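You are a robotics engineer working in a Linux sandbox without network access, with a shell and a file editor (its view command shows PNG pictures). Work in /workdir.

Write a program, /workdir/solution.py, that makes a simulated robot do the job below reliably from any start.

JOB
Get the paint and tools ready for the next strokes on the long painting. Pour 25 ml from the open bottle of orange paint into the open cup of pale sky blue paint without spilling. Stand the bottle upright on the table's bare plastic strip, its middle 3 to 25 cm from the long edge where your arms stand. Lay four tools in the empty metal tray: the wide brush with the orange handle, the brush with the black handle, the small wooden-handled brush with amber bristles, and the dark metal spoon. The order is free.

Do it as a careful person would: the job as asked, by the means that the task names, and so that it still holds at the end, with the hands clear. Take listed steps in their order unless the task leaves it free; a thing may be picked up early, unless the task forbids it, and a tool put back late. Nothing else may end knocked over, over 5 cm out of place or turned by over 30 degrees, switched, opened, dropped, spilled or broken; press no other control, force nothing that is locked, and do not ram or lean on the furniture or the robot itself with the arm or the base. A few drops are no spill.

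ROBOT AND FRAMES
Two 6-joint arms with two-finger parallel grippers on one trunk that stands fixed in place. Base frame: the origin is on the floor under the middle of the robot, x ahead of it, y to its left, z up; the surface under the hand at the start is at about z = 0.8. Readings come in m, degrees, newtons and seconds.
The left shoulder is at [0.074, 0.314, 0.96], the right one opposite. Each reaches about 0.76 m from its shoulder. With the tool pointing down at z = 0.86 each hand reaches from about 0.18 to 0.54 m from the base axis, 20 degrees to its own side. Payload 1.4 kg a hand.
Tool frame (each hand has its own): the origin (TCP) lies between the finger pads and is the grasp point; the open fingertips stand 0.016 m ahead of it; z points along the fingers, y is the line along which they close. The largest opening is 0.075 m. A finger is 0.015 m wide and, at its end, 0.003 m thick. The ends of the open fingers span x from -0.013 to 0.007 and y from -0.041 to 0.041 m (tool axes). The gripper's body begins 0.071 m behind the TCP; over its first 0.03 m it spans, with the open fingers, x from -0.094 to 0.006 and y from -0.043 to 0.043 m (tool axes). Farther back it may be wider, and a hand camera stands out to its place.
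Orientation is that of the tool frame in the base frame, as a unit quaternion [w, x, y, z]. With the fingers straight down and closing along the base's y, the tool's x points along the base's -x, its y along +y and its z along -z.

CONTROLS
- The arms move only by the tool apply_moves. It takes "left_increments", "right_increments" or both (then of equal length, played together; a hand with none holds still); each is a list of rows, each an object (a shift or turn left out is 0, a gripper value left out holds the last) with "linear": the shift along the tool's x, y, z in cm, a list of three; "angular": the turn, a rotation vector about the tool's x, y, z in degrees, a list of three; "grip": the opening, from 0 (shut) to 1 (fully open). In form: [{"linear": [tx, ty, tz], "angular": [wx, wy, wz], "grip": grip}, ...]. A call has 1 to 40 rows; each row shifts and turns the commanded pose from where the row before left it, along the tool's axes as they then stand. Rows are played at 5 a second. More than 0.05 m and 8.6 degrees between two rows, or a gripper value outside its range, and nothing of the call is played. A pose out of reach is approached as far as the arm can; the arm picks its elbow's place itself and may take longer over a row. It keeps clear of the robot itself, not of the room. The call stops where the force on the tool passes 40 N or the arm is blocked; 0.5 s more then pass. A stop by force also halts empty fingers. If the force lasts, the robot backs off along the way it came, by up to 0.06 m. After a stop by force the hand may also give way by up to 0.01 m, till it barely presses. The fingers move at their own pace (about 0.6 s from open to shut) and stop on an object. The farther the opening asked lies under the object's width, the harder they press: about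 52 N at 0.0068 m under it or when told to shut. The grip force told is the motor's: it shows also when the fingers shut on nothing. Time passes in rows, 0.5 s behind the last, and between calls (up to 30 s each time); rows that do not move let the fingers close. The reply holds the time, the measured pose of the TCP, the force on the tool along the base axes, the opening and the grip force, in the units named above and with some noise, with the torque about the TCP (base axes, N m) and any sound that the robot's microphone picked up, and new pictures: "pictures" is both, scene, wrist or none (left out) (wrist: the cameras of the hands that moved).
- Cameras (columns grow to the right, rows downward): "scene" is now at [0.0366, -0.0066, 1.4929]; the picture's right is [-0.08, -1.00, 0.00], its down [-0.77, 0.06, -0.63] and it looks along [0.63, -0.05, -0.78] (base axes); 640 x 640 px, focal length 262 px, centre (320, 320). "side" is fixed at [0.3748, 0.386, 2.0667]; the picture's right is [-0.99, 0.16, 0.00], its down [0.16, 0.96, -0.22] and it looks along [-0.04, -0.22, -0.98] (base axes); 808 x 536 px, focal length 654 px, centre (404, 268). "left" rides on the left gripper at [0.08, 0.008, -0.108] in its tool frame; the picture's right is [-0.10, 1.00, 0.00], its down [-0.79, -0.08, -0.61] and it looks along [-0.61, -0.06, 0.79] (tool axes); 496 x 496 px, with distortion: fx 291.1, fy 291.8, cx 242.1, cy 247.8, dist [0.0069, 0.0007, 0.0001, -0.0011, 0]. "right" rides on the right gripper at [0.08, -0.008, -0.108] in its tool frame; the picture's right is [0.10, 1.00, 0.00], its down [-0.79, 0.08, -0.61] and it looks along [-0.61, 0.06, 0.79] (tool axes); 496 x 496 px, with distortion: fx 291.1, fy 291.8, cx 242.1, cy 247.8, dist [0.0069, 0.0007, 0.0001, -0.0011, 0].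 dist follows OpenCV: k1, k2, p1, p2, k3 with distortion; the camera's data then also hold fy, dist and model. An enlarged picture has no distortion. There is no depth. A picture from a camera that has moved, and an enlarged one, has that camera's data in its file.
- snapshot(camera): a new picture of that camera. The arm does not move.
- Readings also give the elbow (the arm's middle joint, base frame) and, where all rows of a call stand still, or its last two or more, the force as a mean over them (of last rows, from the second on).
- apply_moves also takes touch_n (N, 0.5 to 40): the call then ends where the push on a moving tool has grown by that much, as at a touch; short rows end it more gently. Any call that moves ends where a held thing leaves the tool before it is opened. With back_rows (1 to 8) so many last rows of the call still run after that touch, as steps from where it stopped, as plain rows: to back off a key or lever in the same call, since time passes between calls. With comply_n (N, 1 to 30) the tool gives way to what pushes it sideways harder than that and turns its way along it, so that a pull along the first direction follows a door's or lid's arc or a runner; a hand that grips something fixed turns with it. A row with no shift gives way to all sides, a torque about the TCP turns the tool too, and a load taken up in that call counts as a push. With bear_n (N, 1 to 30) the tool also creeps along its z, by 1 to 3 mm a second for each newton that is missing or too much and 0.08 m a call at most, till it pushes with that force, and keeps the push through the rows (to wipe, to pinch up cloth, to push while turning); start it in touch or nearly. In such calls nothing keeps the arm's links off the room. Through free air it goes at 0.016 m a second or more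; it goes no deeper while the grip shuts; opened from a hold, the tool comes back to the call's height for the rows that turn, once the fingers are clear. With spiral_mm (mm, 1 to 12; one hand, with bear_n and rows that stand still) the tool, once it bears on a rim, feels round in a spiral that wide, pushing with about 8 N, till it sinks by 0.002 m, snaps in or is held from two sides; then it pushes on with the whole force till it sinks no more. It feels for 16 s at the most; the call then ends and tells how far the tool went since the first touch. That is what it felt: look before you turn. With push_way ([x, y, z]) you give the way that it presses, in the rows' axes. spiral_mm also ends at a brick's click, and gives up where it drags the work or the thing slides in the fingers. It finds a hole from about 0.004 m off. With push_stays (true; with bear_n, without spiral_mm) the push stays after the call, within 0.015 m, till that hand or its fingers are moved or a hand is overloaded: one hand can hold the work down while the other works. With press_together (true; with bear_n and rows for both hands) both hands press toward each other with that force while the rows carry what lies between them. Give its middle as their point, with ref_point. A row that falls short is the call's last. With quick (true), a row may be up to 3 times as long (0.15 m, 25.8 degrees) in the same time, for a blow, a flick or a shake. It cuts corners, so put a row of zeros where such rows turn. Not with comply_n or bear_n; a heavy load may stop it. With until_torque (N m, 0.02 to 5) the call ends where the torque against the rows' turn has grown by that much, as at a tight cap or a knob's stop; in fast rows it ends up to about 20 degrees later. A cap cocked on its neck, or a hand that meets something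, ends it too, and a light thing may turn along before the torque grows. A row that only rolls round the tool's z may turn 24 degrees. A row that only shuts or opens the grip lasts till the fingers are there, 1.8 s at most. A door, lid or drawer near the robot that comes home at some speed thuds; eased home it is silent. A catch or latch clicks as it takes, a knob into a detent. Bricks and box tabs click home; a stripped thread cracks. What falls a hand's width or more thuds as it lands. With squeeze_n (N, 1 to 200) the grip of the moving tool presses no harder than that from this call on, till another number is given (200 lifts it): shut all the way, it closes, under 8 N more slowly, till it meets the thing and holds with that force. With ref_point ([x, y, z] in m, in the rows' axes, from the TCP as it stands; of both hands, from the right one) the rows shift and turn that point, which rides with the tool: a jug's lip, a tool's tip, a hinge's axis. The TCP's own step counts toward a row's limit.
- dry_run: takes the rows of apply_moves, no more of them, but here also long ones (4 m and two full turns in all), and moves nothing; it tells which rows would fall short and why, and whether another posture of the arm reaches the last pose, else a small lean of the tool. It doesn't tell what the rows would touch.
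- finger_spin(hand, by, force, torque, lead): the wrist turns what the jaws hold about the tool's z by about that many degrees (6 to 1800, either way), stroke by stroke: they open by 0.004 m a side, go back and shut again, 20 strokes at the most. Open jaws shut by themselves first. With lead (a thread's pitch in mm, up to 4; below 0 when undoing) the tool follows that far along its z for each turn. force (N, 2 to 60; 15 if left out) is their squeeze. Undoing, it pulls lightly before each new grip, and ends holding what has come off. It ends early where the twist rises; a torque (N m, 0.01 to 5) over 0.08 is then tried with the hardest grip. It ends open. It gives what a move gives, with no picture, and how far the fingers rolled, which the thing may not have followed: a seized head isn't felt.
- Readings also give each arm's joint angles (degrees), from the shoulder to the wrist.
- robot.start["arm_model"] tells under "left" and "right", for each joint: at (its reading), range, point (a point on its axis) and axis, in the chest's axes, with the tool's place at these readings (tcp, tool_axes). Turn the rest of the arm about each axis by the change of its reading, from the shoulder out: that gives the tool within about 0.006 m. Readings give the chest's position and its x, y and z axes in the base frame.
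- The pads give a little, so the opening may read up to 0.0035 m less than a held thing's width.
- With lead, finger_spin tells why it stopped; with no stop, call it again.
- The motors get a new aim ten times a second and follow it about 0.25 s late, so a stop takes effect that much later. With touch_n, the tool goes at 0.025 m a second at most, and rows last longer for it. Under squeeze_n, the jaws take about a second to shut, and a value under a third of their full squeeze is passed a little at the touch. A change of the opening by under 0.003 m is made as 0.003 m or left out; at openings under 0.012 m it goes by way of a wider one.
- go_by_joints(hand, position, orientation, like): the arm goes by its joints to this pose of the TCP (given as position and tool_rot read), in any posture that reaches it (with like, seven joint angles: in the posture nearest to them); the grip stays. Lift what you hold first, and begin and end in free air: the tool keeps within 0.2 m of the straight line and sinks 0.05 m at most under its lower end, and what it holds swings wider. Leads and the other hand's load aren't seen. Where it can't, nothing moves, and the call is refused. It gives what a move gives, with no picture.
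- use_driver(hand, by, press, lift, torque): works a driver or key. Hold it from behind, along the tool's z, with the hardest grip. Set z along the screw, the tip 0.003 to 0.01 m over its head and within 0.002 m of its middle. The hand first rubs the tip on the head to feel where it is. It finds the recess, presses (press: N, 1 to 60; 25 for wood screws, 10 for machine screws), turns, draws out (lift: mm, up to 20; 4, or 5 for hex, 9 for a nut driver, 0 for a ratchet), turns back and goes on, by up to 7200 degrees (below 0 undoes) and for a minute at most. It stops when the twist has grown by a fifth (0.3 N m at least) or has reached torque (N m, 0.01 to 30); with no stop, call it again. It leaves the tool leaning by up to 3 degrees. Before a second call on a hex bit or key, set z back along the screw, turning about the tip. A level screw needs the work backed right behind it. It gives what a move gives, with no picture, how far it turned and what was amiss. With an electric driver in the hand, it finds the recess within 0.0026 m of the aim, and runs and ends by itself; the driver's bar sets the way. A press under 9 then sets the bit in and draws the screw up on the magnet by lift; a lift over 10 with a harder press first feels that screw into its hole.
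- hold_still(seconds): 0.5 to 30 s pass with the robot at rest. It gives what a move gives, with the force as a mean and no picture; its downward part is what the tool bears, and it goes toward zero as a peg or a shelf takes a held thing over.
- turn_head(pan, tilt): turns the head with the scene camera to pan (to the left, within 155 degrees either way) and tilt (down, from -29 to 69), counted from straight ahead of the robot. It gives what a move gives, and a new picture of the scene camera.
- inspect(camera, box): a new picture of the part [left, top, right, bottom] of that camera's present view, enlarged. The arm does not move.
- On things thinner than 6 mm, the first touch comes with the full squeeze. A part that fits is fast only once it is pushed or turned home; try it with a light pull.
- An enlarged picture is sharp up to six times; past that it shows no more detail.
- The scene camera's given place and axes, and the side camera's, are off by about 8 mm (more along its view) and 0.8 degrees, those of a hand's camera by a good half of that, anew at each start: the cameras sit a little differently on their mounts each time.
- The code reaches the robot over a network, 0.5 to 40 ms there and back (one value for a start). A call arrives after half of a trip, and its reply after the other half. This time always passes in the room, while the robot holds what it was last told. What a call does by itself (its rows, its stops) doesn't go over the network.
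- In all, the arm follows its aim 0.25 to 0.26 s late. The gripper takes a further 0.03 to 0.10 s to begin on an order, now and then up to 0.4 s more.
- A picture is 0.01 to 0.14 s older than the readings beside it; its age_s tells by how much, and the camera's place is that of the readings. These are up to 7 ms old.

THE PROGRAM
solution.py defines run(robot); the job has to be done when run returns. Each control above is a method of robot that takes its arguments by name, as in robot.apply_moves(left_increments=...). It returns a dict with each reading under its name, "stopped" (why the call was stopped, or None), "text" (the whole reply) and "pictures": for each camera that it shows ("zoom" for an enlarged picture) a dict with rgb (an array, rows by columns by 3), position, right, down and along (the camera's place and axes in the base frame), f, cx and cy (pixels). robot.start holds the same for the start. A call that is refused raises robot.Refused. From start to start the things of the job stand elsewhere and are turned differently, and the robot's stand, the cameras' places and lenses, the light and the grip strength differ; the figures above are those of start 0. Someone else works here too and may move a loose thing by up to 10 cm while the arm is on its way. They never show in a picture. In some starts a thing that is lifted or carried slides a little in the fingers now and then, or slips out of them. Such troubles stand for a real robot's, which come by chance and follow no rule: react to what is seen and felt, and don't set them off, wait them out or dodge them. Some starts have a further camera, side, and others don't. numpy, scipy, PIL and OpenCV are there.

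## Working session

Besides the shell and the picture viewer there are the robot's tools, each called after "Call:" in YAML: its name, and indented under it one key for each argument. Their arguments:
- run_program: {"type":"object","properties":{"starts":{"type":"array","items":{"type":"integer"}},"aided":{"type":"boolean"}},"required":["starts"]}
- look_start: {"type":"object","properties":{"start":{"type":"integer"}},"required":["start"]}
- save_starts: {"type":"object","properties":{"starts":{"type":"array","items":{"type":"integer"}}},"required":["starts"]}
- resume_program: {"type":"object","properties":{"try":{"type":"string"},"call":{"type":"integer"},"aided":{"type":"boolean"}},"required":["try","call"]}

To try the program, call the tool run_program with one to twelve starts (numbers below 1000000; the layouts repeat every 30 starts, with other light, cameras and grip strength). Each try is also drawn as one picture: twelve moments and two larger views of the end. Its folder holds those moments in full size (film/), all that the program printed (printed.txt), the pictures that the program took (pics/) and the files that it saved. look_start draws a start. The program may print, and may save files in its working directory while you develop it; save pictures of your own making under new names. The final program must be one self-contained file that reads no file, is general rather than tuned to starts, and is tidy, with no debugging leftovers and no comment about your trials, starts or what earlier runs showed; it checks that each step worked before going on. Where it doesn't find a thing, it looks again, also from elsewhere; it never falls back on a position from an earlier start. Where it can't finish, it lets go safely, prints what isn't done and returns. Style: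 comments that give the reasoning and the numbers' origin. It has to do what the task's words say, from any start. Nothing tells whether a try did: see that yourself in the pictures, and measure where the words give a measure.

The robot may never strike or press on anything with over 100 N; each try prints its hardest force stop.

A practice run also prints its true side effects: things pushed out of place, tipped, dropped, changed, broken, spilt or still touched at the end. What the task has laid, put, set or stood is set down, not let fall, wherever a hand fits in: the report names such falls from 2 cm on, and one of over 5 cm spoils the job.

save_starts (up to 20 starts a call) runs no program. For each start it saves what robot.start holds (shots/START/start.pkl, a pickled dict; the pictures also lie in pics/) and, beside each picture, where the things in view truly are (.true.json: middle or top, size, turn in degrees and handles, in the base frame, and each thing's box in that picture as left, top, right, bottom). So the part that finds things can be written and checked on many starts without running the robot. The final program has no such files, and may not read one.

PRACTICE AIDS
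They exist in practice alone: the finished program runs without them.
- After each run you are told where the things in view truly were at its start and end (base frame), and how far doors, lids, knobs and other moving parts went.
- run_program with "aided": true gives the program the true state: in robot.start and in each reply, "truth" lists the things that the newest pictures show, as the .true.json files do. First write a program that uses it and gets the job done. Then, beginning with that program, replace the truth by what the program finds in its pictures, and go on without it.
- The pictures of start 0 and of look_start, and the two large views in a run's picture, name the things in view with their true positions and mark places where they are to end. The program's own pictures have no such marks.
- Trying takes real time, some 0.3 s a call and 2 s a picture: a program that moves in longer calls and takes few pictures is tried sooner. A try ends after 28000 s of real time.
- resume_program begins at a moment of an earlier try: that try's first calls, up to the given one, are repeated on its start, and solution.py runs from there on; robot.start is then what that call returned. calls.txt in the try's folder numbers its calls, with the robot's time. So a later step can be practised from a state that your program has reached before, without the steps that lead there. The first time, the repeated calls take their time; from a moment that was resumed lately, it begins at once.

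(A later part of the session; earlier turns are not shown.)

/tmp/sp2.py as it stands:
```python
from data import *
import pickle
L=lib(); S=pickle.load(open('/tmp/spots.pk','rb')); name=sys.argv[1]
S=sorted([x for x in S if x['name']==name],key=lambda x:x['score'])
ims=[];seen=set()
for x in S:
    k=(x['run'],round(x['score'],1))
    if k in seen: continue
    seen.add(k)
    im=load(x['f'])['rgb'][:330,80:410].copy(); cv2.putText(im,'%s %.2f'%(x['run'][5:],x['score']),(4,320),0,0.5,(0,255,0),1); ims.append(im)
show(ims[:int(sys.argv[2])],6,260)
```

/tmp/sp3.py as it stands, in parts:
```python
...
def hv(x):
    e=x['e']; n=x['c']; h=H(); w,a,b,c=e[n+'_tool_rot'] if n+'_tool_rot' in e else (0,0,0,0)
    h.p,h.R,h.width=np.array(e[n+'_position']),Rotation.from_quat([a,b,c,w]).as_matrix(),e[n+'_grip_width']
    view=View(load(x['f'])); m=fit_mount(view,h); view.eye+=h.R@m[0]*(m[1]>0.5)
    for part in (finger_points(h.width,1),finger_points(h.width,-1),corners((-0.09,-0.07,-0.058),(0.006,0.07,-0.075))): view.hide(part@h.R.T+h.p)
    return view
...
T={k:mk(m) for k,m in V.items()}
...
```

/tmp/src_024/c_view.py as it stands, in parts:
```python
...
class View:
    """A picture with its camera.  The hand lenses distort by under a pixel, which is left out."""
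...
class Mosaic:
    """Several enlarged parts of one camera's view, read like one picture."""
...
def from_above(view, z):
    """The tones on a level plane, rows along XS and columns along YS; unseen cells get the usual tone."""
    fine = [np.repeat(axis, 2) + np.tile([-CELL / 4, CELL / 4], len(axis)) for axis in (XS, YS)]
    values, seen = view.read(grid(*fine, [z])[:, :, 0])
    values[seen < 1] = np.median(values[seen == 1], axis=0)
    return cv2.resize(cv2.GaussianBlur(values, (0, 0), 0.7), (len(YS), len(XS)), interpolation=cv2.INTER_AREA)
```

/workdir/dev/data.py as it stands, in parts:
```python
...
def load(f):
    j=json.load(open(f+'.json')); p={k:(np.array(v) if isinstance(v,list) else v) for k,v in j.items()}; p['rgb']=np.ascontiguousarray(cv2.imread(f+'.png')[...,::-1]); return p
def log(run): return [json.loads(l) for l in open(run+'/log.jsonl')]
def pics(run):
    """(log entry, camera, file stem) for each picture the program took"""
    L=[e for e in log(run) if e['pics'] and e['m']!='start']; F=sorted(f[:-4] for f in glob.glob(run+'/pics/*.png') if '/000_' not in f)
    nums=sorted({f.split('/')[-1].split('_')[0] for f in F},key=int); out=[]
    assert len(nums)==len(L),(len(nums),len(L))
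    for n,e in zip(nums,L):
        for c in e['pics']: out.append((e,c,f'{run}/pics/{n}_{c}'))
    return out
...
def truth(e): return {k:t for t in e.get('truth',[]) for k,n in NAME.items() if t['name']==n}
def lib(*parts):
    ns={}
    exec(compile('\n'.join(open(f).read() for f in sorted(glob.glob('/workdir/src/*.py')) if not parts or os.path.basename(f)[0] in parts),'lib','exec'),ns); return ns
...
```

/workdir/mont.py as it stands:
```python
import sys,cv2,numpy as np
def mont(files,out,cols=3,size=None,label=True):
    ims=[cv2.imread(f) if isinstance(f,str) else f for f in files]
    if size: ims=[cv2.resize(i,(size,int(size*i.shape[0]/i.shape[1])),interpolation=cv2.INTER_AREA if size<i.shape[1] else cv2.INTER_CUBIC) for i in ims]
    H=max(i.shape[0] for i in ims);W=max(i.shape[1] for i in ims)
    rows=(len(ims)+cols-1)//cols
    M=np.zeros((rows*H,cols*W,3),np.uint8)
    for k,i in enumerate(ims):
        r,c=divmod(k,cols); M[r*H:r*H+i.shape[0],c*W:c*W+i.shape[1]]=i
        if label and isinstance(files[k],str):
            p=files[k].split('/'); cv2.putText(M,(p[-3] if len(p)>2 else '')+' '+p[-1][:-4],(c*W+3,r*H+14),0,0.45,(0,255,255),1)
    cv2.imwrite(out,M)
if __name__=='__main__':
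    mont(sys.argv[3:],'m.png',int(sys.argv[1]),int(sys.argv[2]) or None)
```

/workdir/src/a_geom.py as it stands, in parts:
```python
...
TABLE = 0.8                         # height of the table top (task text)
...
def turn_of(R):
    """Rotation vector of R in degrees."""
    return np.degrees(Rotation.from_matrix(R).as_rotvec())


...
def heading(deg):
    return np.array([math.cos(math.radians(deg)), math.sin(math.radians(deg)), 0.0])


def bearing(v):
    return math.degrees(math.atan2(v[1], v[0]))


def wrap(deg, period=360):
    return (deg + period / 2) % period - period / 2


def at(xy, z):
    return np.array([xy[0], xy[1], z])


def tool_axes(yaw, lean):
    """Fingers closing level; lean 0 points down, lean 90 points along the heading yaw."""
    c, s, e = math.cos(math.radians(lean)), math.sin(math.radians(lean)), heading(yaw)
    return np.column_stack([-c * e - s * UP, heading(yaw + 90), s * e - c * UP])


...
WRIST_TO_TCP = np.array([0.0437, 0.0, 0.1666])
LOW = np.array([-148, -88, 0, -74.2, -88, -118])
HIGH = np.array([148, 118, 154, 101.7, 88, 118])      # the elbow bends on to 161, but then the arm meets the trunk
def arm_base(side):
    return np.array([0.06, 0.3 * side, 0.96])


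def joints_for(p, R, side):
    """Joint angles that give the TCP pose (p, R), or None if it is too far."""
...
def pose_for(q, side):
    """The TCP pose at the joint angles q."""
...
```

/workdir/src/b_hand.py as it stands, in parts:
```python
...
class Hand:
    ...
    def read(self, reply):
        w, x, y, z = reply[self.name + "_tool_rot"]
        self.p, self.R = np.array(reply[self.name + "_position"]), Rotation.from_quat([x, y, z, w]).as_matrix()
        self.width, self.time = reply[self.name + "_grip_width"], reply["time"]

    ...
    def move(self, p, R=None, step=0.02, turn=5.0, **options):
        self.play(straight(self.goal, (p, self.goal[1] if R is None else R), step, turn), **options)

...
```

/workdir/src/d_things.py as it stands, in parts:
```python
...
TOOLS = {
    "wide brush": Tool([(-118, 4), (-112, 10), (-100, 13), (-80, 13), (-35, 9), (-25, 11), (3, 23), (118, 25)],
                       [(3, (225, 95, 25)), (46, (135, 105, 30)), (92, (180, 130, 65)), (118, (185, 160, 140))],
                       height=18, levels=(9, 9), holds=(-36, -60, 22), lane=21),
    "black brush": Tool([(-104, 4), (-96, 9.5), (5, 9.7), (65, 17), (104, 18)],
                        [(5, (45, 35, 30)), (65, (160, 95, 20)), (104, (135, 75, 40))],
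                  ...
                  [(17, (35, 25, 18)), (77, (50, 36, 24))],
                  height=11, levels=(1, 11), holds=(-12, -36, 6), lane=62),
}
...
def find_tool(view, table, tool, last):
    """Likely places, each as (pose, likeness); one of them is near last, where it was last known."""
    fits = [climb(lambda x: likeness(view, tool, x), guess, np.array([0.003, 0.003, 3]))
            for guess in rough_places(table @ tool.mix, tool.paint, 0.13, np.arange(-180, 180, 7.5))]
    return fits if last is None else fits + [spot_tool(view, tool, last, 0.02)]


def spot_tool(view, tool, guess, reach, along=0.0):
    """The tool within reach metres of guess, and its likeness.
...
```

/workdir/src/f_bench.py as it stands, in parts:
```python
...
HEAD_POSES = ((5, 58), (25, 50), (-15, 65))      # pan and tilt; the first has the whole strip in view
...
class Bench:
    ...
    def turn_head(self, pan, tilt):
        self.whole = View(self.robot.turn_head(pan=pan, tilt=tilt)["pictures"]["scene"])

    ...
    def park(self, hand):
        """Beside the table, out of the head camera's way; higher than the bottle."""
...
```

```bash
cd /workdir; python3 - <<'E'
s=open('/tmp/sp3.py').read()
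import re
s=re.sub(r"V=\{.*\}\n","V={'old':np.eye(3),'a':[(2,0,-2.6),(0,1,0),(0,0,1)],'b':[(2,0,-3.4),(0,1,0),(0,0,1)],'c':[(2,1,-4),(0,1,0),(0,0,1)],'d':[(2,-1,-3),(0,1,0),(0,0,1)],'e':[(3,0,-6),(0,1,0),(0,0,1)]}\n",s)
s=s.replace("[:22]","[:1]+sorted(zip(S,R),key=lambda a:a[0]['score'])[5:12]").replace("Pool(4)","Pool(2)")
open('/tmp/sp3.py','w').write(s)
E
./py /tmp/sp3.py
cat > /tmp/sp4.py <<'E'
from data import *
import multiprocessing as mp
exec(open('/tmp/sp3.py').read().split("def one")[0])
def one(run):
    try: P=pics(run)
    except Exception: return None
    Z=[(e,f) for e,c,f in P if c=='zoom' and e['tag']=='survey']
    out=[]
    for Q in (Z[:3],Z[-3:]):
        if len(Q)<3: return None
        tr={}
        for e,f in Q: tr.update(truth(e))
        if 'spoon' not in tr: return None
        view=Mosaic([View(load(f)) for e,f in Q]); table=from_above(view,TABLE+0.008); r=[]
        for t in T.values():
            F=find_tool(view,table,t,None); ok=[math.dist(p[:2],tr['spoon']['centre'][:2])<0.035 and abs(wrap(p[2]-tr['spoon']['yaw']-180))<20 for p,s in F]
            r.append((max([s for (p,s),o in zip(F,ok) if o],default=0),max([s for (p,s),o in zip(F,ok) if not o],default=0)))
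        out.append(r)
    return run,np.array(out)
if __name__=='__main__':
    R=[r for r in mp.Pool(2).map(one,sorted(glob.glob('runs/02[1247]_*'))) if r]
    A=np.array([r[1] for r in R]); print(len(R),list(V))
    for k in (0,1):
        print('true min',A[:,k,:,0].min(0),'2nd',np.sort(A[:,k,:,0],0)[1],'med',np.median(A[:,k,:,0],0)); print('false max',A[:,k,:,1].max(0),'med',np.median(A[:,k,:,1],0))
E
time ./py /tmp/sp4.py
```

```text
['old', 'a', 'b', 'c', 'd', 'e']
027_start40 0.59 -13.5   8.0  13.3 | 0.75 -11.2  -2.6  13.1 | 0.76 -11.2  -3.4  13.0 | 0.78 -11.2  -3.3  13.0 | 0.75 -11.2  -2.9  13.1 | 0.78 -11.2  -3.2  13.0
027_start40 0.59   0.3  -2.3   0.1 | 0.74   0.8  -7.4  -0.6 | 0.76   1.7 -10.4  -0.5 | 0.78   1.8 -10.8  -0.5 | 0.74   1.9 -10.5  -0.3 | 0.77   1.8 -10.6  -0.5
027_start44 0.66   3.0  -1.7  -0.4 | 0.83   4.3  -4.9   0.9 | 0.84   4.3  -5.0   1.0 | 0.86   4.3  -5.1   1.1 | 0.83   4.3  -5.1   1.1 | 0.85   4.3  -5.0   1.0
024_start33 0.68   1.9  -0.6   0.2 | 0.72   1.9  -0.8   0.2 | 0.72   1.9  -0.9   0.1 | 0.73   1.8  -1.0   0.1 | 0.70   1.8  -0.9   0.1 | 0.71   1.8  -1.0   0.1
024_start33 0.73   1.0   0.0   0.0 | 0.78   0.9  -0.2  -0.1 | 0.78   0.9  -0.2  -0.1 | 0.79   1.0  -0.1  -0.0 | 0.76   0.9  -0.1  -0.0 | 0.78   0.9  -0.3  -0.1
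027_start38 0.74  -0.0   0.8   0.1 | 0.84  -0.2   0.6   0.2 | 0.84  -0.3   0.4   0.2 | 0.86  -0.3   0.3   0.3 | 0.80  -0.0   0.7   0.0 | 0.85  -0.3   0.4   0.2
024_start38 0.74  -0.1   0.1  -0.1 | 0.85  -0.3  -0.1   0.0 | 0.85  -0.2  -0.3  -0.1 | 0.87   0.1  -0.4  -0.6 | 0.82  -0.3  -0.1   0.0 | 0.86   0.1  -0.4  -0.6
021_start14 0.74   1.8  -0.4  -0.1 | 0.84   2.4  -1.5   0.5 | 0.84   3.2  -2.3   0.5 | 0.86   3.1  -2.3   0.6 | 0.83   3.1  -2.2   0.6 | 0.85   3.4  -2.5   0.7
[0.8079 0.8615 0.857  0.8652 0.8413 0.8608] [0.582  0.7213 0.7153 0.7288 0.6994 0.7133]
26 ['old', 'a', 'b', 'c', 'd', 'e']
true min [0. 0. 0. 0. 0. 0.] 2nd [0.7286 0.8275 0.8218 0.826  0.8036 0.8177] med [0.8138 0.8793 0.8792 0.8864 0.8637 0.8809]
false max [0.7893 0.8343 0.8307 0.8341 0.8215 0.8298] med [0.5098 0.6341 0.6668 0.6697 0.6645 0.6835]
true min [0.5658 0.6423 0.     0.     0.6229 0.    ] 2nd [0.6064 0.6666 0.6514 0.6442 0.657  0.6447] med [0.7322 0.8333 0.834  0.8411 0.8217 0.8352]
false max [0.5481 0.6758 0.7047 0.6981 0.7026 0.7179] med [0.484  0.5791 0.5948 0.5986 0.5908 0.5992]
real	2m44.305s
user	5m2.914s
sys	0m1.151s
```

```bash
cd /workdir; python3 - <<'E'
import re
s=open('/tmp/sp3.py').read()
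s=re.sub(r"V=\{.*\}\n","V={'a':[(2,0,-2.6),(0,1,0),(0,0,1)],'b':[(1.2,0.3,-1.6),(0,1,0),(0,0,1)],'c':[(1.5,0.5,-2),(0,1,0),(0,0,1)]}\n",s)
open('/tmp/sp3.py','w').write(s)
s=open('/tmp/sp4.py').read()
s+="    for r,a in R: print(r,a.reshape(-1).round(2))\n"
open('/tmp/sp4.py','w').write(s)
E
./py /tmp/sp3.py; ./py /tmp/sp4.py
```

```text
['a', 'b', 'c']
027_start40 0.75 -11.2  -2.6  13.1 | 0.74 -11.3  -2.6  13.0 | 0.75 -11.4  -2.5  13.0
027_start40 0.74   0.8  -7.4  -0.6 | 0.74   1.5  -9.8  -0.6 | 0.74   0.8  -6.6  -0.6
027_start44 0.83   4.3  -4.9   0.9 | 0.81   4.1  -4.6   0.9 | 0.83   3.1  -3.6   0.8
024_start33 0.72   1.9  -0.8   0.2 | 0.72   1.9  -0.7   0.2 | 0.73   1.9  -0.8   0.1
024_start33 0.78   0.9  -0.2  -0.1 | 0.78   0.9  -0.1  -0.1 | 0.79   1.0  -0.1  -0.0
027_start38 0.84  -0.2   0.6   0.2 | 0.81  -0.2   0.6   0.2 | 0.84  -0.3   0.4   0.2
024_start38 0.85  -0.3  -0.1   0.0 | 0.82  -0.2  -0.2  -0.1 | 0.84  -0.3  -0.3  -0.1
021_start14 0.84   2.4  -1.5   0.5 | 0.83   2.3  -1.4   0.5 | 0.84   2.2  -1.4   0.5
[0.8615 0.8483 0.859 ] [0.7213 0.7152 0.7258]
26 ['a', 'b', 'c']
true min [0. 0. 0.] 2nd [0.8275 0.8005 0.8123] med [0.8793 0.8691 0.8802]
false max [0.8343 0.8258 0.8341] med [0.6341 0.6133 0.6118]
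true min [0.6423 0.6159 0.6294] 2nd [0.6666 0.6481 0.6577] med [0.8333 0.8238 0.8327]
false max [0.6758 0.6487 0.6576] med [0.5791 0.5612 0.564 ]
runs/021_start1 [0.89 0.69 0.89 0.68 0.9  0.68 0.83 0.6  0.82 0.59 0.83 0.59]
runs/021_start14 [0.9  0.59 0.89 0.59 0.9  0.59 0.85 0.54 0.84 0.54 0.85 0.54]
runs/022_start11 [0.83 0.63 0.8  0.61 0.81 0.61 0.69 0.57 0.68 0.57 0.7  0.56]
runs/022_start13 [0.89 0.65 0.87 0.63 0.88 0.62 0.83 0.59 0.82 0.57 0.83 0.57]
runs/022_start18 [0.83 0.57 0.82 0.54 0.83 0.56 0.83 0.57 0.82 0.54 0.83 0.56]
runs/022_start19 [0.86 0.64 0.85 0.62 0.86 0.62 0.84 0.61 0.83 0.6  0.83 0.6 ]
runs/022_start21 [0.   0.83 0.   0.83 0.   0.83 0.68 0.56 0.66 0.56 0.67 0.56]
runs/022_start22 [0.86 0.52 0.85 0.51 0.86 0.51 0.67 0.51 0.65 0.5  0.66 0.51]
runs/022_start24 [0.86 0.59 0.85 0.57 0.86 0.57 0.84 0.59 0.83 0.54 0.84 0.55]
runs/022_start8 [0.89 0.67 0.88 0.64 0.89 0.64 0.86 0.67 0.85 0.64 0.86 0.64]
runs/024_start25 [0.85 0.63 0.84 0.61 0.85 0.6  0.85 0.58 0.85 0.55 0.85 0.56]
runs/024_start27 [0.93 0.65 0.91 0.63 0.92 0.63 0.87 0.55 0.86 0.5  0.87 0.53]
runs/024_start31 [0.92 0.69 0.9  0.67 0.91 0.67 0.87 0.58 0.87 0.57 0.88 0.57]
runs/024_start33 [0.89 0.62 0.88 0.59 0.89 0.59 0.87 0.62 0.86 0.56 0.87 0.59]
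runs/024_start35 [0.86 0.63 0.85 0.62 0.86 0.62 0.84 0.54 0.84 0.54 0.85 0.54]
runs/024_start38 [0.89 0.65 0.88 0.63 0.89 0.63 0.7  0.51 0.69 0.5  0.7  0.5 ]
runs/024_start48 [0.87 0.57 0.87 0.55 0.88 0.55 0.72 0.45 0.7  0.46 0.72 0.47]
runs/024_start49 [0.83 0.64 0.82 0.62 0.83 0.62 0.72 0.58 0.71 0.57 0.72 0.58]
runs/027_start27 [0.93 0.65 0.91 0.63 0.92 0.63 0.86 0.58 0.85 0.56 0.86 0.57]
runs/027_start38 [0.89 0.65 0.88 0.63 0.89 0.63 0.84 0.61 0.83 0.6  0.83 0.6 ]
runs/027_start40 [0.87 0.61 0.85 0.6  0.87 0.61 0.9  0.63 0.89 0.63 0.9  0.63]
runs/027_start41 [0.87 0.63 0.84 0.61 0.85 0.58 0.81 0.62 0.81 0.61 0.82 0.61]
runs/027_start42 [0.9  0.61 0.89 0.61 0.9  0.6  0.82 0.62 0.81 0.61 0.82 0.62]
runs/027_start43 [0.9  0.64 0.89 0.62 0.9  0.62 0.87 0.58 0.86 0.56 0.87 0.56]
runs/027_start44 [0.89 0.59 0.89 0.59 0.9  0.59 0.73 0.68 0.71 0.65 0.72 0.66]
runs/027_start48 [0.87 0.57 0.87 0.55 0.88 0.55 0.64 0.48 0.62 0.47 0.63 0.48]
```

```bash
cd /workdir; python3 - <<'E'
s=open('src/d_things.py').read()
s=s.replace("height=11, levels=(1, 11), holds=(-12, -36, 6), lane=62),","height=11, levels=(1, 11), holds=(-12, -36, 6), lane=62, bright=(1.5, 0.5, -2)),      # it glints bronze")
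open('src/d_things.py','w').write(s)
E
cat > /tmp/sp5.py <<'E'
from data import *
import multiprocessing as mp
exec(open('/tmp/sp3.py').read().split("def one")[0])
S=pickle.load(open('/tmp/spots.pk','rb'))
def one(x): return spot_tool(hv(x),TOOLS[x['name']],x['pose'],0.02,-0.012)[1]
if __name__=='__main__':
    S=[x for x in S if x['name']=='small brush']
    R=mp.Pool(2).map(one,S)
    for x,r in sorted(zip(S,R),key=lambda a:a[1])[:14]: print(x['run'],x['e']['n'],x['score'],round(r,3))
E
./py /tmp/sp5.py; ./py /tmp/sp2.py 'small brush' 18
```

```text
runs/022_start8 99 0.468 0.792
runs/022_start8 153 0.491 0.795
runs/022_start21 91 0.56 0.795
runs/022_start8 165 0.482 0.802
runs/022_start8 147 0.521 0.803
runs/022_start8 159 0.494 0.804
runs/022_start11 142 0.592 0.827
runs/022_start11 94 0.527 0.834
runs/027_start38 71 0.849 0.849
runs/022_start21 94 0.646 0.85
runs/024_start38 107 0.851 0.852
runs/027_start27 69 0.854 0.855
runs/022_start22 91 0.758 0.856
runs/024_start49 105 0.864 0.864
```

View /workdir/m.png

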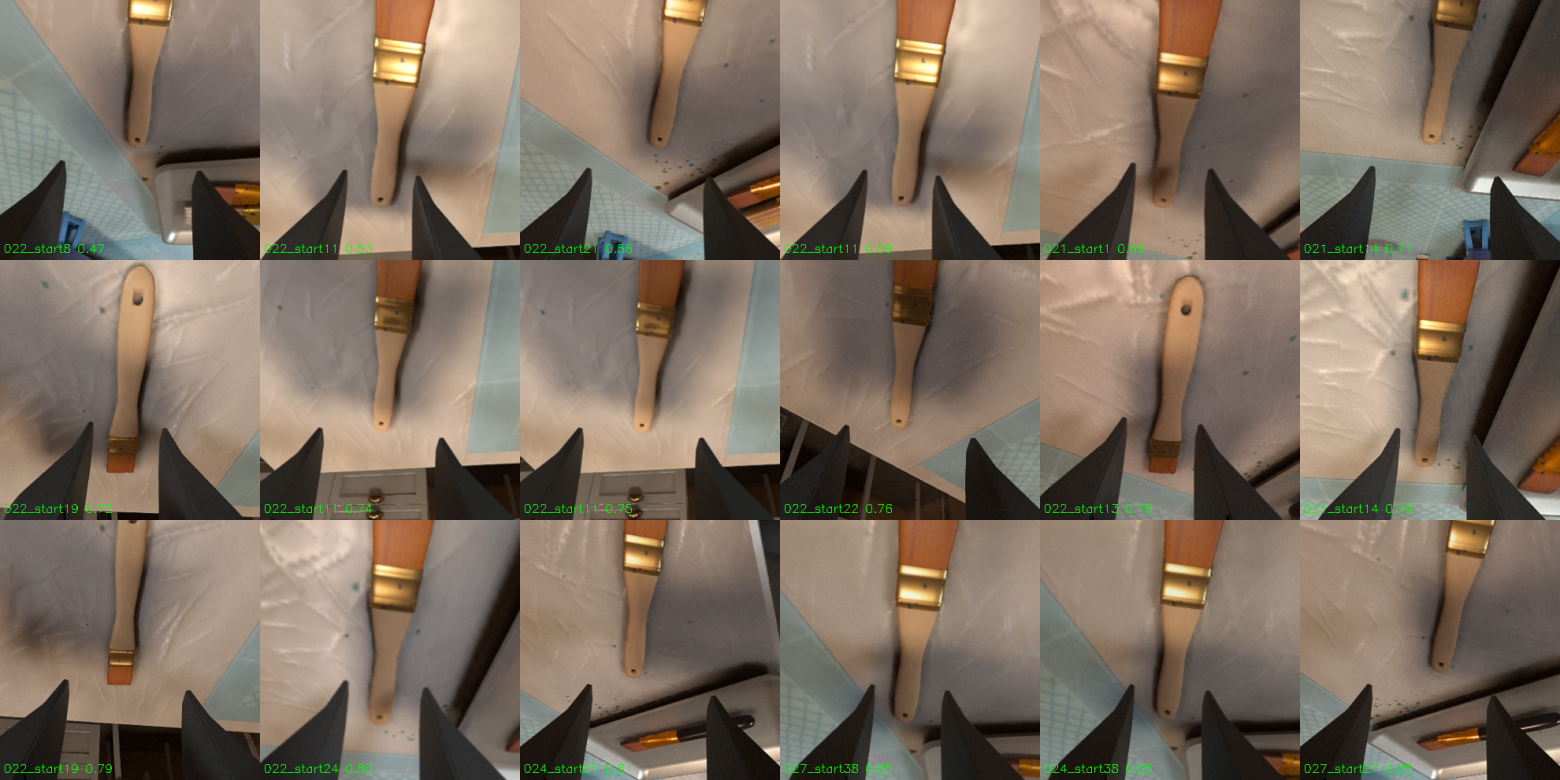

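```bash
cd /workdir; cat /tmp/w1.py; grep -A12 "NEXT bottle" runs/027_start38/notes.txt | cut -c1-200 | head -30; echo; ./py /tmp/w1.py runs/027_start38 198 218 left bottle; echo; tail -22 runs/027_start42/notes.txt | cut -c1-200;  ./py /tmp/w1.py runs/027_start42 366 388 left bottle
```

```text
from data import *
from scipy.spatial.transform import Rotation
run=sys.argv[1]; a,b=int(sys.argv[2]),int(sys.argv[3]); h=sys.argv[4]; name=sys.argv[5]
for e in log(run):
    if a<=e['n']<=b:
        t=truth(e).get(name); s=''
        if h+'_position' in e:
            w,x,y,z=e[h+'_tool_rot']; R=Rotation.from_quat([x,y,z,w]).as_matrix()
            s='%.1f p%s z%s w%.4f g%.0f F%s'%(e['time'],np.array(e[h+'_position']),np.round(R[:,2],2),e[h+'_grip_width'],e[h+'_grip_force'],np.round(e[h+'_force']))
        print(e['n'],e['m'][:5],e['tag'][:8],s,e.get('stopped') or '',t and (t['centre'],t['yaw'],t.get('tilt')) or '',e.get('sound',''))
 228.5 #207 NEXT bottle  [0.418 0.37 ] TRUE [0.415, 0.385, 0.879] y165.0 t0
 238.4 #212   bottle [ -3.655 -13.624 -13.548] 0.936 TRUE [0.415, 0.385, 0.879] y165.0 t0
 240.9 #215   !! take left hand: left hand out of reach, approached as far as the arm can
 240.9 #215   !! run left hand: left hand out of reach, approached as far as the arm can
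 247.7 #221 locate tray.87 bo.90 wi.70 bl.83 sm.86 sp.66 cup.89 unseen () cap [0.398 0.476]
 247.7 #221 NEXT bottle  [0.418 0.37 ] TRUE [0.415, 0.385, 0.879] y165.0 t0
 258.1 #225   bottle [ -4.369 -13.029 -13.663] 0.938 TRUE [0.415, 0.385, 0.879] y165.0 t0
 263.7 #232   bottle [ 7.84  -1.391 -2.988] 0.889 TRUE [0.415, 0.385, 0.879] y165.0 t0
 266.0 #235   bottle [ 3.06  -3.038  0.594] 0.784 TRUE [0.415, 0.385, 0.879] y165.0 t0
 269.5 #239   taken 0.057 69 [  7.616   6.06  -16.057]
 277.0 #246   cup [ 0.49  -0.117] 0.893 TRUE [0.482, 0.217, 0.847] y94.0 t0
 277.0 #246   bottle [ 6.604 -9.17   0.213] 0.581 TRUE [0.481, 0.269, 0.959] y114.0 t43
 277.0 #246   line_up 40 True [  1.907  17.351 -14.461]
 285.0 #250   search 0.858
 285.0 #252   zero True [-2.167  2.572 -0.337  0.002] 62.400
 287.3 #256   cup [ 0.524 -0.122] 0.897 TRUE [0.482, 0.217, 0.847] y94.0 t0
 287.3 #256   bottle [2.074 0.489 1.931] 0.644 TRUE [0.476, 0.287, 0.946] y119.0 t54
 287.3 #256   line_up 52 True [  2.113  19.248 -13.32 ]

198 apply  216.5 p[ 0.3724 -0.1187  0.8212] z[ 0.5  -0.16 -0.85] w0.0241 g53 F[0. 0. 4.]  ([0.415, 0.385, 0.879], 165.0, 0) 
199 apply  217.2 p[ 0.3726 -0.1187  0.821 ] z[ 0.5  -0.16 -0.85] w0.0241 g53 F[-0. -1.  7.]  ([0.415, 0.385, 0.879], 165.0, 0) 
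200 apply  217.9 p[ 0.3729 -0.1187  0.8207] z[ 0.51 -0.16 -0.85] w0.0241 g53 F[-0. -2.  7.]  ([0.415, 0.385, 0.879], 165.0, 0) 
201 apply  218.6 p[ 0.3728 -0.1187  0.8214] z[ 0.51 -0.16 -0.85] w0.0241 g53 F[ 0. -0.  2.]  ([0.415, 0.385, 0.879], 165.0, 0) 
202 apply  219.5 p[ 0.3732 -0.1202  0.8219] z[ 0.51 -0.17 -0.85] w0.0403 g0 F[0. 0. 1.]  ([0.415, 0.385, 0.879], 165.0, 0) 
203 apply  221.0 p[ 0.3679 -0.1112  0.8592] z[ 0.48 -0.13 -0.87] w0.0403 g0 F[-0.  1. -1.]  ([0.415, 0.385, 0.879], 165.0, 0) 
204 apply  228.5 p[0.1461 0.5288 1.0029] z[ 0.09  0.25 -0.96] w0.0403 g0 F[2. 2. 2.]  ([0.415, 0.385, 0.879], 165.0, 0) 
205 inspe survey   ([0.415, 0.385, 0.879], 165.0, 0) 
206 inspe survey   ([0.415, 0.385, 0.879], 165.0, 0) 
207 inspe survey   ([0.415, 0.385, 0.879], 165.0, 0) 
208 apply take bot 237.7 p[0.3248 0.4111 0.9022] z[ 0.87 -0.13 -0.48] w0.0749 g0 F[2. 5. 1.]  ([0.415, 0.385, 0.879], 165.0, 0) 
209 apply take bot 238.4 p[0.3226 0.409  0.8998] z[ 0.87 -0.13 -0.48] w0.0749 g0 F[1. 2. 2.]  ([0.415, 0.385, 0.879], 165.0, 0) 
210 snaps b0   ([0.415, 0.385, 0.879], 165.0, 0) 
211 inspe b0   ([0.415, 0.385, 0.879], 165.0, 0) 
212 snaps take bot   ([0.415, 0.385, 0.879], 165.0, 0) 
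213 apply take bot 239.5 p[0.3197 0.3981 0.8902] z[ 0.87 -0.15 -0.48] w0.0749 g0 F[1. 1. 2.]  ([0.415, 0.385, 0.879], 165.0, 0) 
214 apply take bot 240.2 p[0.3198 0.3979 0.8902] z[ 0.87 -0.15 -0.48] w0.0749 g0 F[-1.  1.  2.]  ([0.415, 0.385, 0.879], 165.0, 0) 
215 apply take bot 240.9 p[0.3197 0.3979 0.8901] z[ 0.87 -0.15 -0.48] w0.0749 g0 F[-1.  1.  1.]  ([0.415, 0.385, 0.879], 165.0, 0) 
216 apply  241.6 p[0.3197 0.3978 0.8901] z[ 0.87 -0.15 -0.48] w0.0749 g0 F[-0.  0.  1.]  ([0.415, 0.385, 0.879], 165.0, 0) 
217 apply  244.1 p[0.3192 0.3956 0.994 ] z[ 0.86 -0.15 -0.48] w0.0749 g0 F[-2. -2. -5.]  ([0.415, 0.385, 0.879], 165.0, 0) 
218 apply  247.7 p[0.1421 0.5222 0.9971] z[ 0.09  0.24 -0.97] w0.0749 g0 F[ 1. -2. -3.]  ([0.415, 0.385, 0.879], 165.0, 0) 

 206.0 #182 locate tray.97 bo.90 wi.84 bl.88 sm.87 sp.79 cup.98 unseen () cap [0.358 0.548]
 206.0 #182 NEXT bottle  [0.388 0.409] TRUE [0.376, 0.402, 0.879] y66.0 t0
 215.4 #186   bottle [-0.733 -0.316  0.178] 0.930 TRUE [0.376, 0.402, 0.879] y66.0 t0
 220.5 #192   bottle [-1.034  4.093  3.015] 0.908 TRUE [0.376, 0.402, 0.879] y66.0 t0
 224.6 #197   bottle [ 0.057  2.715 -0.655] 0.823 TRUE [0.376, 0.402, 0.879] y66.0 t0
 228.2 #201   taken 0.059 69 [-14.415  -2.699   2.537]
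 237.8 #207   cup [1.9  4.35] 0.767 TRUE [0.47, 0.26, 0.847] y-90.0 t0
 237.8 #207   bottle [-9.287  8.277 -1.553] 0.795 TRUE [0.45, 0.324, 0.967] y-42.0 t39
 237.8 #207   line_up 40 True [ -5.325 -11.966   3.315]
 246.4 #211   search 0.962
 246.4 #213   zero True [-1.923 -2.164  0.103  0.008] 59.300
 249.0 #217   cup [-0.276  0.518] 0.977 TRUE [0.47, 0.26, 0.847] y-90.0 t0
 249.0 #217   bottle [ 0.935 -0.02   0.817] 0.787 TRUE [0.458, 0.324, 0.956] y-36.0 t51
 249.0 #217   line_up 52 True [ -6.462 -12.272   2.131]
 291.9 #357   pour 54.0:-2.6 55.5:-2.2 57.0:-2.6 58.5:-2.6 60.0:-2.6 61.5:-3.0 63.0:-2.6 64.5:-2.2 66.0:-2.6 66.6:-2.6 67.2:-2.2 67.8:-2.2 68.4:-2.2 69.0:-2.2 69.6:-2.2 70.2:-2.2 70.8:-2.2 71.4:-2.2 7
 294.9 #362   pour 67.5:24.8 67.5:25.0 67.5:25.0
 302.6 #364   stand 0.224 ([0.359 0.12 ] -1.057) 0.973
 325.1 #384   !! stand left hand: left hand out of reach, approached as far as the arm can
 325.1 #384   !! run left hand: left hand out of reach, approached as far as the arm can
 332.5 #390 locate tray.97 bo.84 wi.84 bl.88 sm.85 sp.78 unseen () cap [0.358 0.548]
 332.5 #390 NEXT None  None 
 332.5 #390 END 
366 snaps stand   ([0.339, 0.128, 0.91], 8.0, 4) 
367 apply stand 311.7 p[0.3484 0.1181 0.9261] z[ 0.93 -0.02 -0.36] w0.0574 g42 F[-0.  4. -4.]  ([0.342, 0.122, 0.915], 8.0, 3) 
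368 apply stand 312.4 p[0.3483 0.116  0.9276] z[ 0.93 -0.02 -0.36] w0.0574 g42 F[ 0.  1. -3.]  ([0.342, 0.12, 0.916], 9.0, 3) 
369 apply stand 313.2 p[0.3469 0.1152 0.9275] z[ 0.93 -0.02 -0.36] w0.0574 g42 F[ 3. -2. -3.]  ([0.341, 0.119, 0.916], 9.0, 3) 
370 apply stand 313.9 p[0.3472 0.1162 0.9219] z[ 0.93 -0.02 -0.36] w0.0574 g41 F[-1. -1.  1.]  ([0.341, 0.119, 0.911], 9.0, 3) 
371 apply stand 314.6 p[0.3469 0.1173 0.9167] z[ 0.93 -0.02 -0.36] w0.0574 g41 F[ 2. -4. -1.]  ([0.34, 0.12, 0.906], 9.0, 3) 
372 apply stand 315.4 p[0.3467 0.1164 0.9138] z[ 0.93 -0.02 -0.36] w0.0574 g41 F[-1.  2.  2.]  ([0.341, 0.12, 0.903], 9.0, 3) 
373 apply stand 316.1 p[0.3463 0.117  0.9091] z[ 0.93 -0.02 -0.36] w0.0574 g42 F[-0.  0.  0.]  ([0.34, 0.12, 0.898], 9.0, 3) 
374 apply stand 316.9 p[0.3462 0.117  0.9054] z[ 0.93 -0.02 -0.36] w0.0574 g41 F[-0. -0. -0.]  ([0.34, 0.121, 0.894], 9.0, 3) 
375 apply stand 317.6 p[0.3468 0.1168 0.9018] z[ 0.93 -0.02 -0.36] w0.0574 g41 F[-1. -1.  2.]  ([0.341, 0.12, 0.891], 9.0, 3) 
376 apply stand 318.3 p[0.3461 0.117  0.8973] z[ 0.93 -0.02 -0.36] w0.0574 g41 F[-1. -1.  2.]  ([0.34, 0.12, 0.886], 9.0, 3) 
377 apply stand 319.1 p[0.3461 0.1169 0.8937] z[ 0.93 -0.02 -0.36] w0.0574 g41 F[-1.  0.  2.]  ([0.34, 0.12, 0.883], 9.0, 3) 
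378 apply stand 319.8 p[0.3468 0.1173 0.8913] z[ 0.94 -0.02 -0.35] w0.0574 g42 F[-0.  0.  0.]  ([0.341, 0.12, 0.88], 9.0, 3) 
379 apply stand 320.6 p[0.3486 0.1156 0.8913] z[ 0.94 -0.02 -0.34] w0.0574 g41 F[-1.  1.  2.]  ([0.343, 0.118, 0.88], 9.0, 3) 
380 apply stand 321.3 p[0.3504 0.1152 0.8911] z[ 0.94 -0.02 -0.33] w0.0574 g41 F[-1.  0.  4.]  ([0.344, 0.118, 0.88], 9.0, 2) 
381 apply stand 322.0 p[0.3523 0.1154 0.8905] z[ 0.95 -0.01 -0.32] w0.0574 g41 F[-1. -0.  4.]  ([0.346, 0.118, 0.88], 9.0, 1) 
382 apply stand 322.8 p[0.3506 0.1169 0.8908] z[ 0.95 -0.01 -0.33] w0.0571 g41 F[ 0. -1. -6.]  ([0.344, 0.12, 0.879], 9.0, 0) 
383 apply stand 323.7 p[0.3499 0.1166 0.8905] z[ 0.94 -0.01 -0.33] w0.0750 g0 F[ 0. -2. -3.]  ([0.344, 0.119, 0.879], 9.0, 0) 
384 apply stand 325.1 p[0.3194 0.1136 0.9021] z[ 0.93 -0.02 -0.36] w0.0750 g0 F[ 2. -2. -1.]  ([0.344, 0.119, 0.879], 9.0, 0) 
385 apply  325.8 p[0.3194 0.1136 0.9021] z[ 0.93 -0.02 -0.36] w0.0750 g0 F[ 2. -1. -1.]  ([0.344, 0.119, 0.879], 9.0, 0) 
386 apply  328.1 p[0.318  0.115  0.9944] z[ 0.93 -0.02 -0.37] w0.0750 g0 F[ 1.  0. -3.]  ([0.344, 0.119, 0.879], 9.0, 0) 
387 apply  332.5 p[0.1388 0.5246 1.0004] z[ 0.09  0.25 -0.96] w0.0750 g0 F[-1. -5. -4.]  ([0.344, 0.119, 0.879], 9.0, 0) 
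388 inspe survey   ([0.344, 0.119, 0.879], 9.0, 0) 
```

```bash
cd /workdir; cat > /tmp/j1.py <<'E'
from data import *
L=lib('a','b'); globals().update({k:v for k,v in L.items() if k not in('log','__builtins__')})
for run in sorted(glob.glob('runs/02*')):
    if not os.path.exists(run+'/log.jsonl'): continue
    for e in log(run):
        ks=[k for k in e if 'out of reach' in k]
        if ks:
            h=ks[0].split()[0]; w,x,y,z=e[h+'_tool_rot']; R=Rotation.from_quat([x,y,z,w]).as_matrix(); p=np.array(e[h+'_position']); s=1 if h=='left' else -1
            q=joints_for(p,R,s)
            print(run,e['n'],e['tag'],ks[0][:20],e[ks[0]],p,'yaw %.0f'%bearing(-R[:,0]+R[:,2]),e[h+'_joint angles'],q if q is None else q.round(0),e[h+'_elbow'],(p-R@WRIST_TO_TCP).round(3))
E
./py /tmp/j1.py; python3 - <<'E'
import pickle
s=pickle.load(open('/workdir/shots/0/start.pkl','rb'))
for j in s['arm_model']['left']['joints'] if 'joints' in s['arm_model']['left'] else s['arm_model']['left'].items(): print(j)
E
```

```text
runs/024_start27 36 carry wide brush left hand out of rea row 15 (row 15: the arm can't take that pose from this posture; short by 0.009 m and 0.0 degrees) [ 0.5192 -0.0575  0.8776] yaw 1 [40.9, 69.4, 0.0, 21.4, 64.6, 109.8, 37.9] [-41.  69.   9.  78.  20. -38.] [0.2619, 0.1252, 1.0532] [ 0.47  -0.056  1.043]
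runs/024_start27 229 carry wide brush left hand out of rea row 14 (row 14: the arm can't take that pose from this posture; short by 0.012 m and 0.0 degrees) [ 0.5202 -0.0624  0.8748] yaw 0 [41.2, 70.4, 0.0, 20.1, 64.2, 109.4, 37.4] [-41.  69.   8.  77.  20. -38.] [0.2619, 0.123, 1.0492] [ 0.47  -0.059  1.04 ]
runs/024_start27 276 carry wide brush left hand out of rea row 14 (row 14: the arm can't take that pose from this posture; short by 0.012 m and 0.0 degrees) [ 0.5147 -0.0585  0.8532] yaw 0 [41.2, 74.7, 0.0, 15.5, 67.5, 109.2, 36.9] [-41.  75.   1.  82.  19. -37.] [0.2671, 0.1191, 1.03] [ 0.472 -0.061  1.02 ]
runs/024_start27 320 carry wide brush left hand out of rea row 13 (row 13: the arm can't take that pose from this posture; short by 0.015 m and 0.0 degrees) [ 0.517  -0.0626  0.8749] yaw -1 [41.2, 70.9, 0.0, 18.7, 65.6, 108.8, 36.8] [-41.  70.   7.  79.  19. -37.] [0.2631, 0.122, 1.0461] [ 0.469 -0.059  1.04 ]
runs/024_start27 372 carry wide brush left hand out of rea row 13 (row 13: the arm can't take that pose from this posture; short by 0.017 m and 0.0 degrees) [ 0.5179 -0.0644  0.8715] yaw -1 [41.3, 70.9, 0.0, 19.7, 64.3, 108.6, 36.4] [-41.  70.   7.  77.  19. -36.] [0.2622, 0.1221, 1.0461] [ 0.47  -0.061  1.037]
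runs/027_start38 215 take bottle left hand out of rea row 1 (row 1: the arm would meet the robot's body; short by 0.003 m and 1.0 degrees) [0.3197 0.3979 0.8901] yaw -9 [-41.2, -21.9, 0.0, 161.7, -9.0, 47.0, -29.6] [ 41. -22. 148.   5. -43.  30.] [0.001, 0.248, 1.205] [0.196 0.42  1.008]
runs/027_start38 216  left hand out of rea row 1 (row 1: the arm would meet the robot's body; short by 0.004 m and 1.0 degrees) [0.3197 0.3978 0.8901] yaw -9 [-41.2, -21.9, 0.0, 161.7, -9.0, 47.0, -29.6] [ 41. -22. 148.   5. -43.  30.] [0.001, 0.248, 1.205] [0.196 0.42  1.008]
runs/027_start42 384 stand left hand out of rea row 4 (row 4: the arm would meet the robot's body; short by 0.011 m and 1.0 degrees) [0.3194 0.1136 0.9021] yaw 1 [56.4, -9.9, 0.0, 157.7, -23.8, 139.7, 29.8] [-56. -10. 144. -10.  50. -30.] [0.0461, 0.3211, 1.2199] [0.18  0.119 1.003]
runs/027_start42 385  left hand out of rea row 1 (row 1: the arm would meet the robot's body; short by 0.033 m and 1.0 degrees) [0.3194 0.1136 0.9021] yaw 1 [56.4, -9.9, 0.0, 157.7, -23.8, 139.7, 29.8] [-56. -10. 144. -10.  50. -30.] [0.0461, 0.3211, 1.2199] [0.18  0.119 1.003]
('at', [-46.32, 26.32, 0.0, 93.32, 59.94, 90.21, -46.06])
('range', [[-148.0, 173.0], [-88.0, 118.0], [0.0, 0.0], [2.0, 175.0], [-88.0, 88.0], [2.0, 178.0], [-118.0, 118.0]])
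('point', [[0.06, 0.3, -0.0409], [0.0738, 0.3144, 0.0], [0.0738, 0.3144, 0.0], [0.1547, 0.3991, 0.2366], [0.3223, 0.5745, 0.1676], [0.3499, 0.6035, 0.0939], [0.3227, 0.5752, 0.0583]])
('axis', [[0.0, 0.0, -1.0], [-0.7232, 0.6907, 0.0], [0.0, 0.0, 0.0], [-0.7232, 0.6907, 0.0], [-0.7232, 0.6907, 0.0], [0.6907, 0.7231, 0.0074], [-0.0025, -0.0079, 1.0]])
('slides', [False, False, False, False, False, False, False])
('tcp', [0.279, 0.5761, -0.0728])
('tool_axes', [[-1.0, -0.0045, -0.0025], [-0.0045, 1.0, 0.0079], [0.0025, 0.0079, -1.0]])
```

```bash
cd /workdir; cat build; cat > dev/e_self.py <<'E'
def run(robot):
    import json
    bench=Bench(robot); bench.turn_head(*HEAD_POSES[0]); rng=np.random.default_rng(1); f=open('self.jsonl','w')
    for hand in bench.hands:
        hand.way_out = at(hand.p, 1.0), tool_axes(bearing(-hand.R[:, 0]), 15); bench.park(hand)
    for hand,N in ((bench.left,500),(bench.right,60)):
        s=hand.side; hand.move(np.array([0.33,0.3*s,1.05]),tool_axes(0,40)); n=0
        while n<N:
            lean=rng.uniform(45,72) if rng.random()<0.7 else rng.uniform(-10,30)
            xy=np.array([rng.uniform(0.36,0.5),rng.uniform(-0.15,0.55)*s]); yaw=bearing(at(xy,0)-arm_base(s))+rng.uniform(-65,65)
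            R=tool_axes(yaw,lean); p=at(xy,rng.uniform(0.87,0.97) if lean>40 else rng.uniform(0.81,0.95))
            q=joints_for(p,R,s)
            if q is None or (q<LOW+2).any() or (q>HIGH-2).any() or q[2]>135: continue
            way=heading(yaw) if rng.random()<0.5 else heading(bearing(p-arm_base(s)))
            q0=joints_for(*hand.sent,s); poses=[pose_for(q0+(q-q0)*t,s) for t in (0.25,0.5,0.75,1)]
            for k in range(1,30):
                pk=p-0.008*k*way; qk=joints_for(pk,R,s)
                if qk is None or (qk<LOW+1).any() or (qk>HIGH+[-1,-1,6,-1,-1,-1]).any(): break
                poses.append((pk,R))
            rows=[];cur=hand.sent
            for P in poses:
                rows.append({'linear':(100*cur[1].T@(P[0]-cur[0])).tolist(),'angular':turn_of(cur[1].T@P[1]).tolist()}); cur=P
            try: r=robot.dry_run(**{hand.name+'_increments':rows})
            except robot.Refused as e: print(e); n+=1; continue
            f.write(json.dumps({'s':s,'q':[joints_for(*P,s).tolist() for P in poses],'text':r['text']})+'\n'); n+=1
        bench.park(hand)
E
./build e_self
```

```text
#!/bin/bash
cd /workdir; cat src/*.py dev/log.py dev/$1.py > solution.py; python3 -c "import solution"
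```

Call:
run_program:
  starts: [0]
  aided: true

```text
start 0: the program ran to its end; ended at 30 s after 569 calls; force stops 0; side effects: none; picture: runs/028_start0/film.png
truly, at the start (base frame, m): orange squeeze bottle middle [0.539, 0.444, 0.879], turned 92.0 degrees; sky blue paint cup middle [0.52, 0.21, 0.847], turned -90.0 degrees; bare front strip top [0.41, 0.081, 0.8], turned -90.0 degrees; wide orange brush middle [0.417, 0.127, 0.809], turned 177.0 degrees; metal drip tray middle [0.425, -0.13, 0.811], turned 0.0 degrees; black mop brush middle [0.421, 0.036, 0.81], turned 0.0 degrees; small amber brush middle [0.428, -0.35, 0.804], turned -25.0 degrees; old spoon middle [0.343, 0.254, 0.803], turned -130.0 degrees; orange nozzle tip middle [0.4, 0.5, 0.851], turned -90.0 degrees; orange nozzle cap middle [0.4, 0.5, 0.826], turned -90.0 degrees; sky blue cup lid middle [0.48, 0.6, 0.803], turned -90.0 degrees; canvas riser middle [0.73, -0.192, 0.83], turned -76.0 degrees; aqua cup lid middle [0.673, 0.613, 0.886], turned 10.0 degrees; aqua paint cup middle [0.673, 0.613, 0.843], turned 10.0 degrees; viridian cup lid middle [0.719, 0.532, 0.898], turned -50.0 degrees; viridian paint cup middle [0.719, 0.531, 0.849], turned -50.0 degrees
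truly, at the end (base frame, m): orange squeeze bottle middle [0.539, 0.444, 0.879], turned 92.0 degrees; sky blue paint cup middle [0.52, 0.21, 0.847], turned -90.0 degrees; bare front strip top [0.41, 0.081, 0.8], turned -90.0 degrees; wide orange brush middle [0.417, 0.127, 0.809], turned 177.0 degrees; metal drip tray middle [0.425, -0.13, 0.811], turned 0.0 degrees; black mop brush middle [0.421, 0.036, 0.81], turned 0.0 degrees; small amber brush middle [0.428, -0.35, 0.804], turned -25.0 degrees; old spoon middle [0.343, 0.254, 0.803], turned -130.0 degrees; orange nozzle tip middle [0.4, 0.5, 0.851], turned -90.0 degrees; orange nozzle cap middle [0.4, 0.5, 0.826], turned -90.0 degrees; sky blue cup lid middle [0.48, 0.6, 0.803], turned -90.0 degrees
```

```bash
cd /workdir; python3 - <<'E'
import json,re,collections
D=[json.loads(l) for l in open('runs/028_start0/self.jsonl')]
print(len(D)); n=0
for d in D:
    if 'body' in d['text'] or 'short' in d['text']:
        n+=1
        if n<6: print(len(d['q']),d['text'][:700],'\n')
print(n); print(D[0]['text'])
E
```

```text
560
33 left hand would fall short: row 27, 28, 29, 30, 31, 32, 33 (row 27: the arm would meet the robot's body; short by 0.008 m and 0.0 degrees; no clear posture reaches the last pose from here) 

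28 left hand would fall short: row 18, 19, 20, 21, 22, 23, 24, 25, 26, 27, 28 (row 18: the arm would meet the robot's body; short by 0.006 m and 0.0 degrees; no clear posture reaches the last pose from here; it does with the tool turned by [-5.0, 24.0, -18.0] degrees about the base axes) 

33 left hand would fall short: row 27, 28, 29, 30, 31, 32, 33 (row 27: the arm would meet the robot's body; short by 0.006 m and 0.0 degrees; no clear posture reaches the last pose from here; it does with the tool turned by [10.0, 0.0, 11.0] degrees about the base axes) 

33 left hand would fall short: row 19, 20, 21, 22, 23, 24, 25, 26, 27, 28, 29, 30, 31, 32, 33 (row 19: the arm would meet the robot's body; short by 0.004 m and 0.0 degrees; no clear posture reaches the last pose from here; it does with the tool turned by [-3.0, 15.0, 0.0] degrees about the base axes) 

33 left hand would fall short: row 23, 24, 25, 26, 27, 28, 29, 30, 31, 32, 33 (row 23: the arm would meet the robot's body; short by 0.004 m and 0.0 degrees; no clear posture reaches the last pose from here; it does with the tool turned by [-7.0, 10.0, -9.0] degrees about the base axes) 

139
every row is in reach
```

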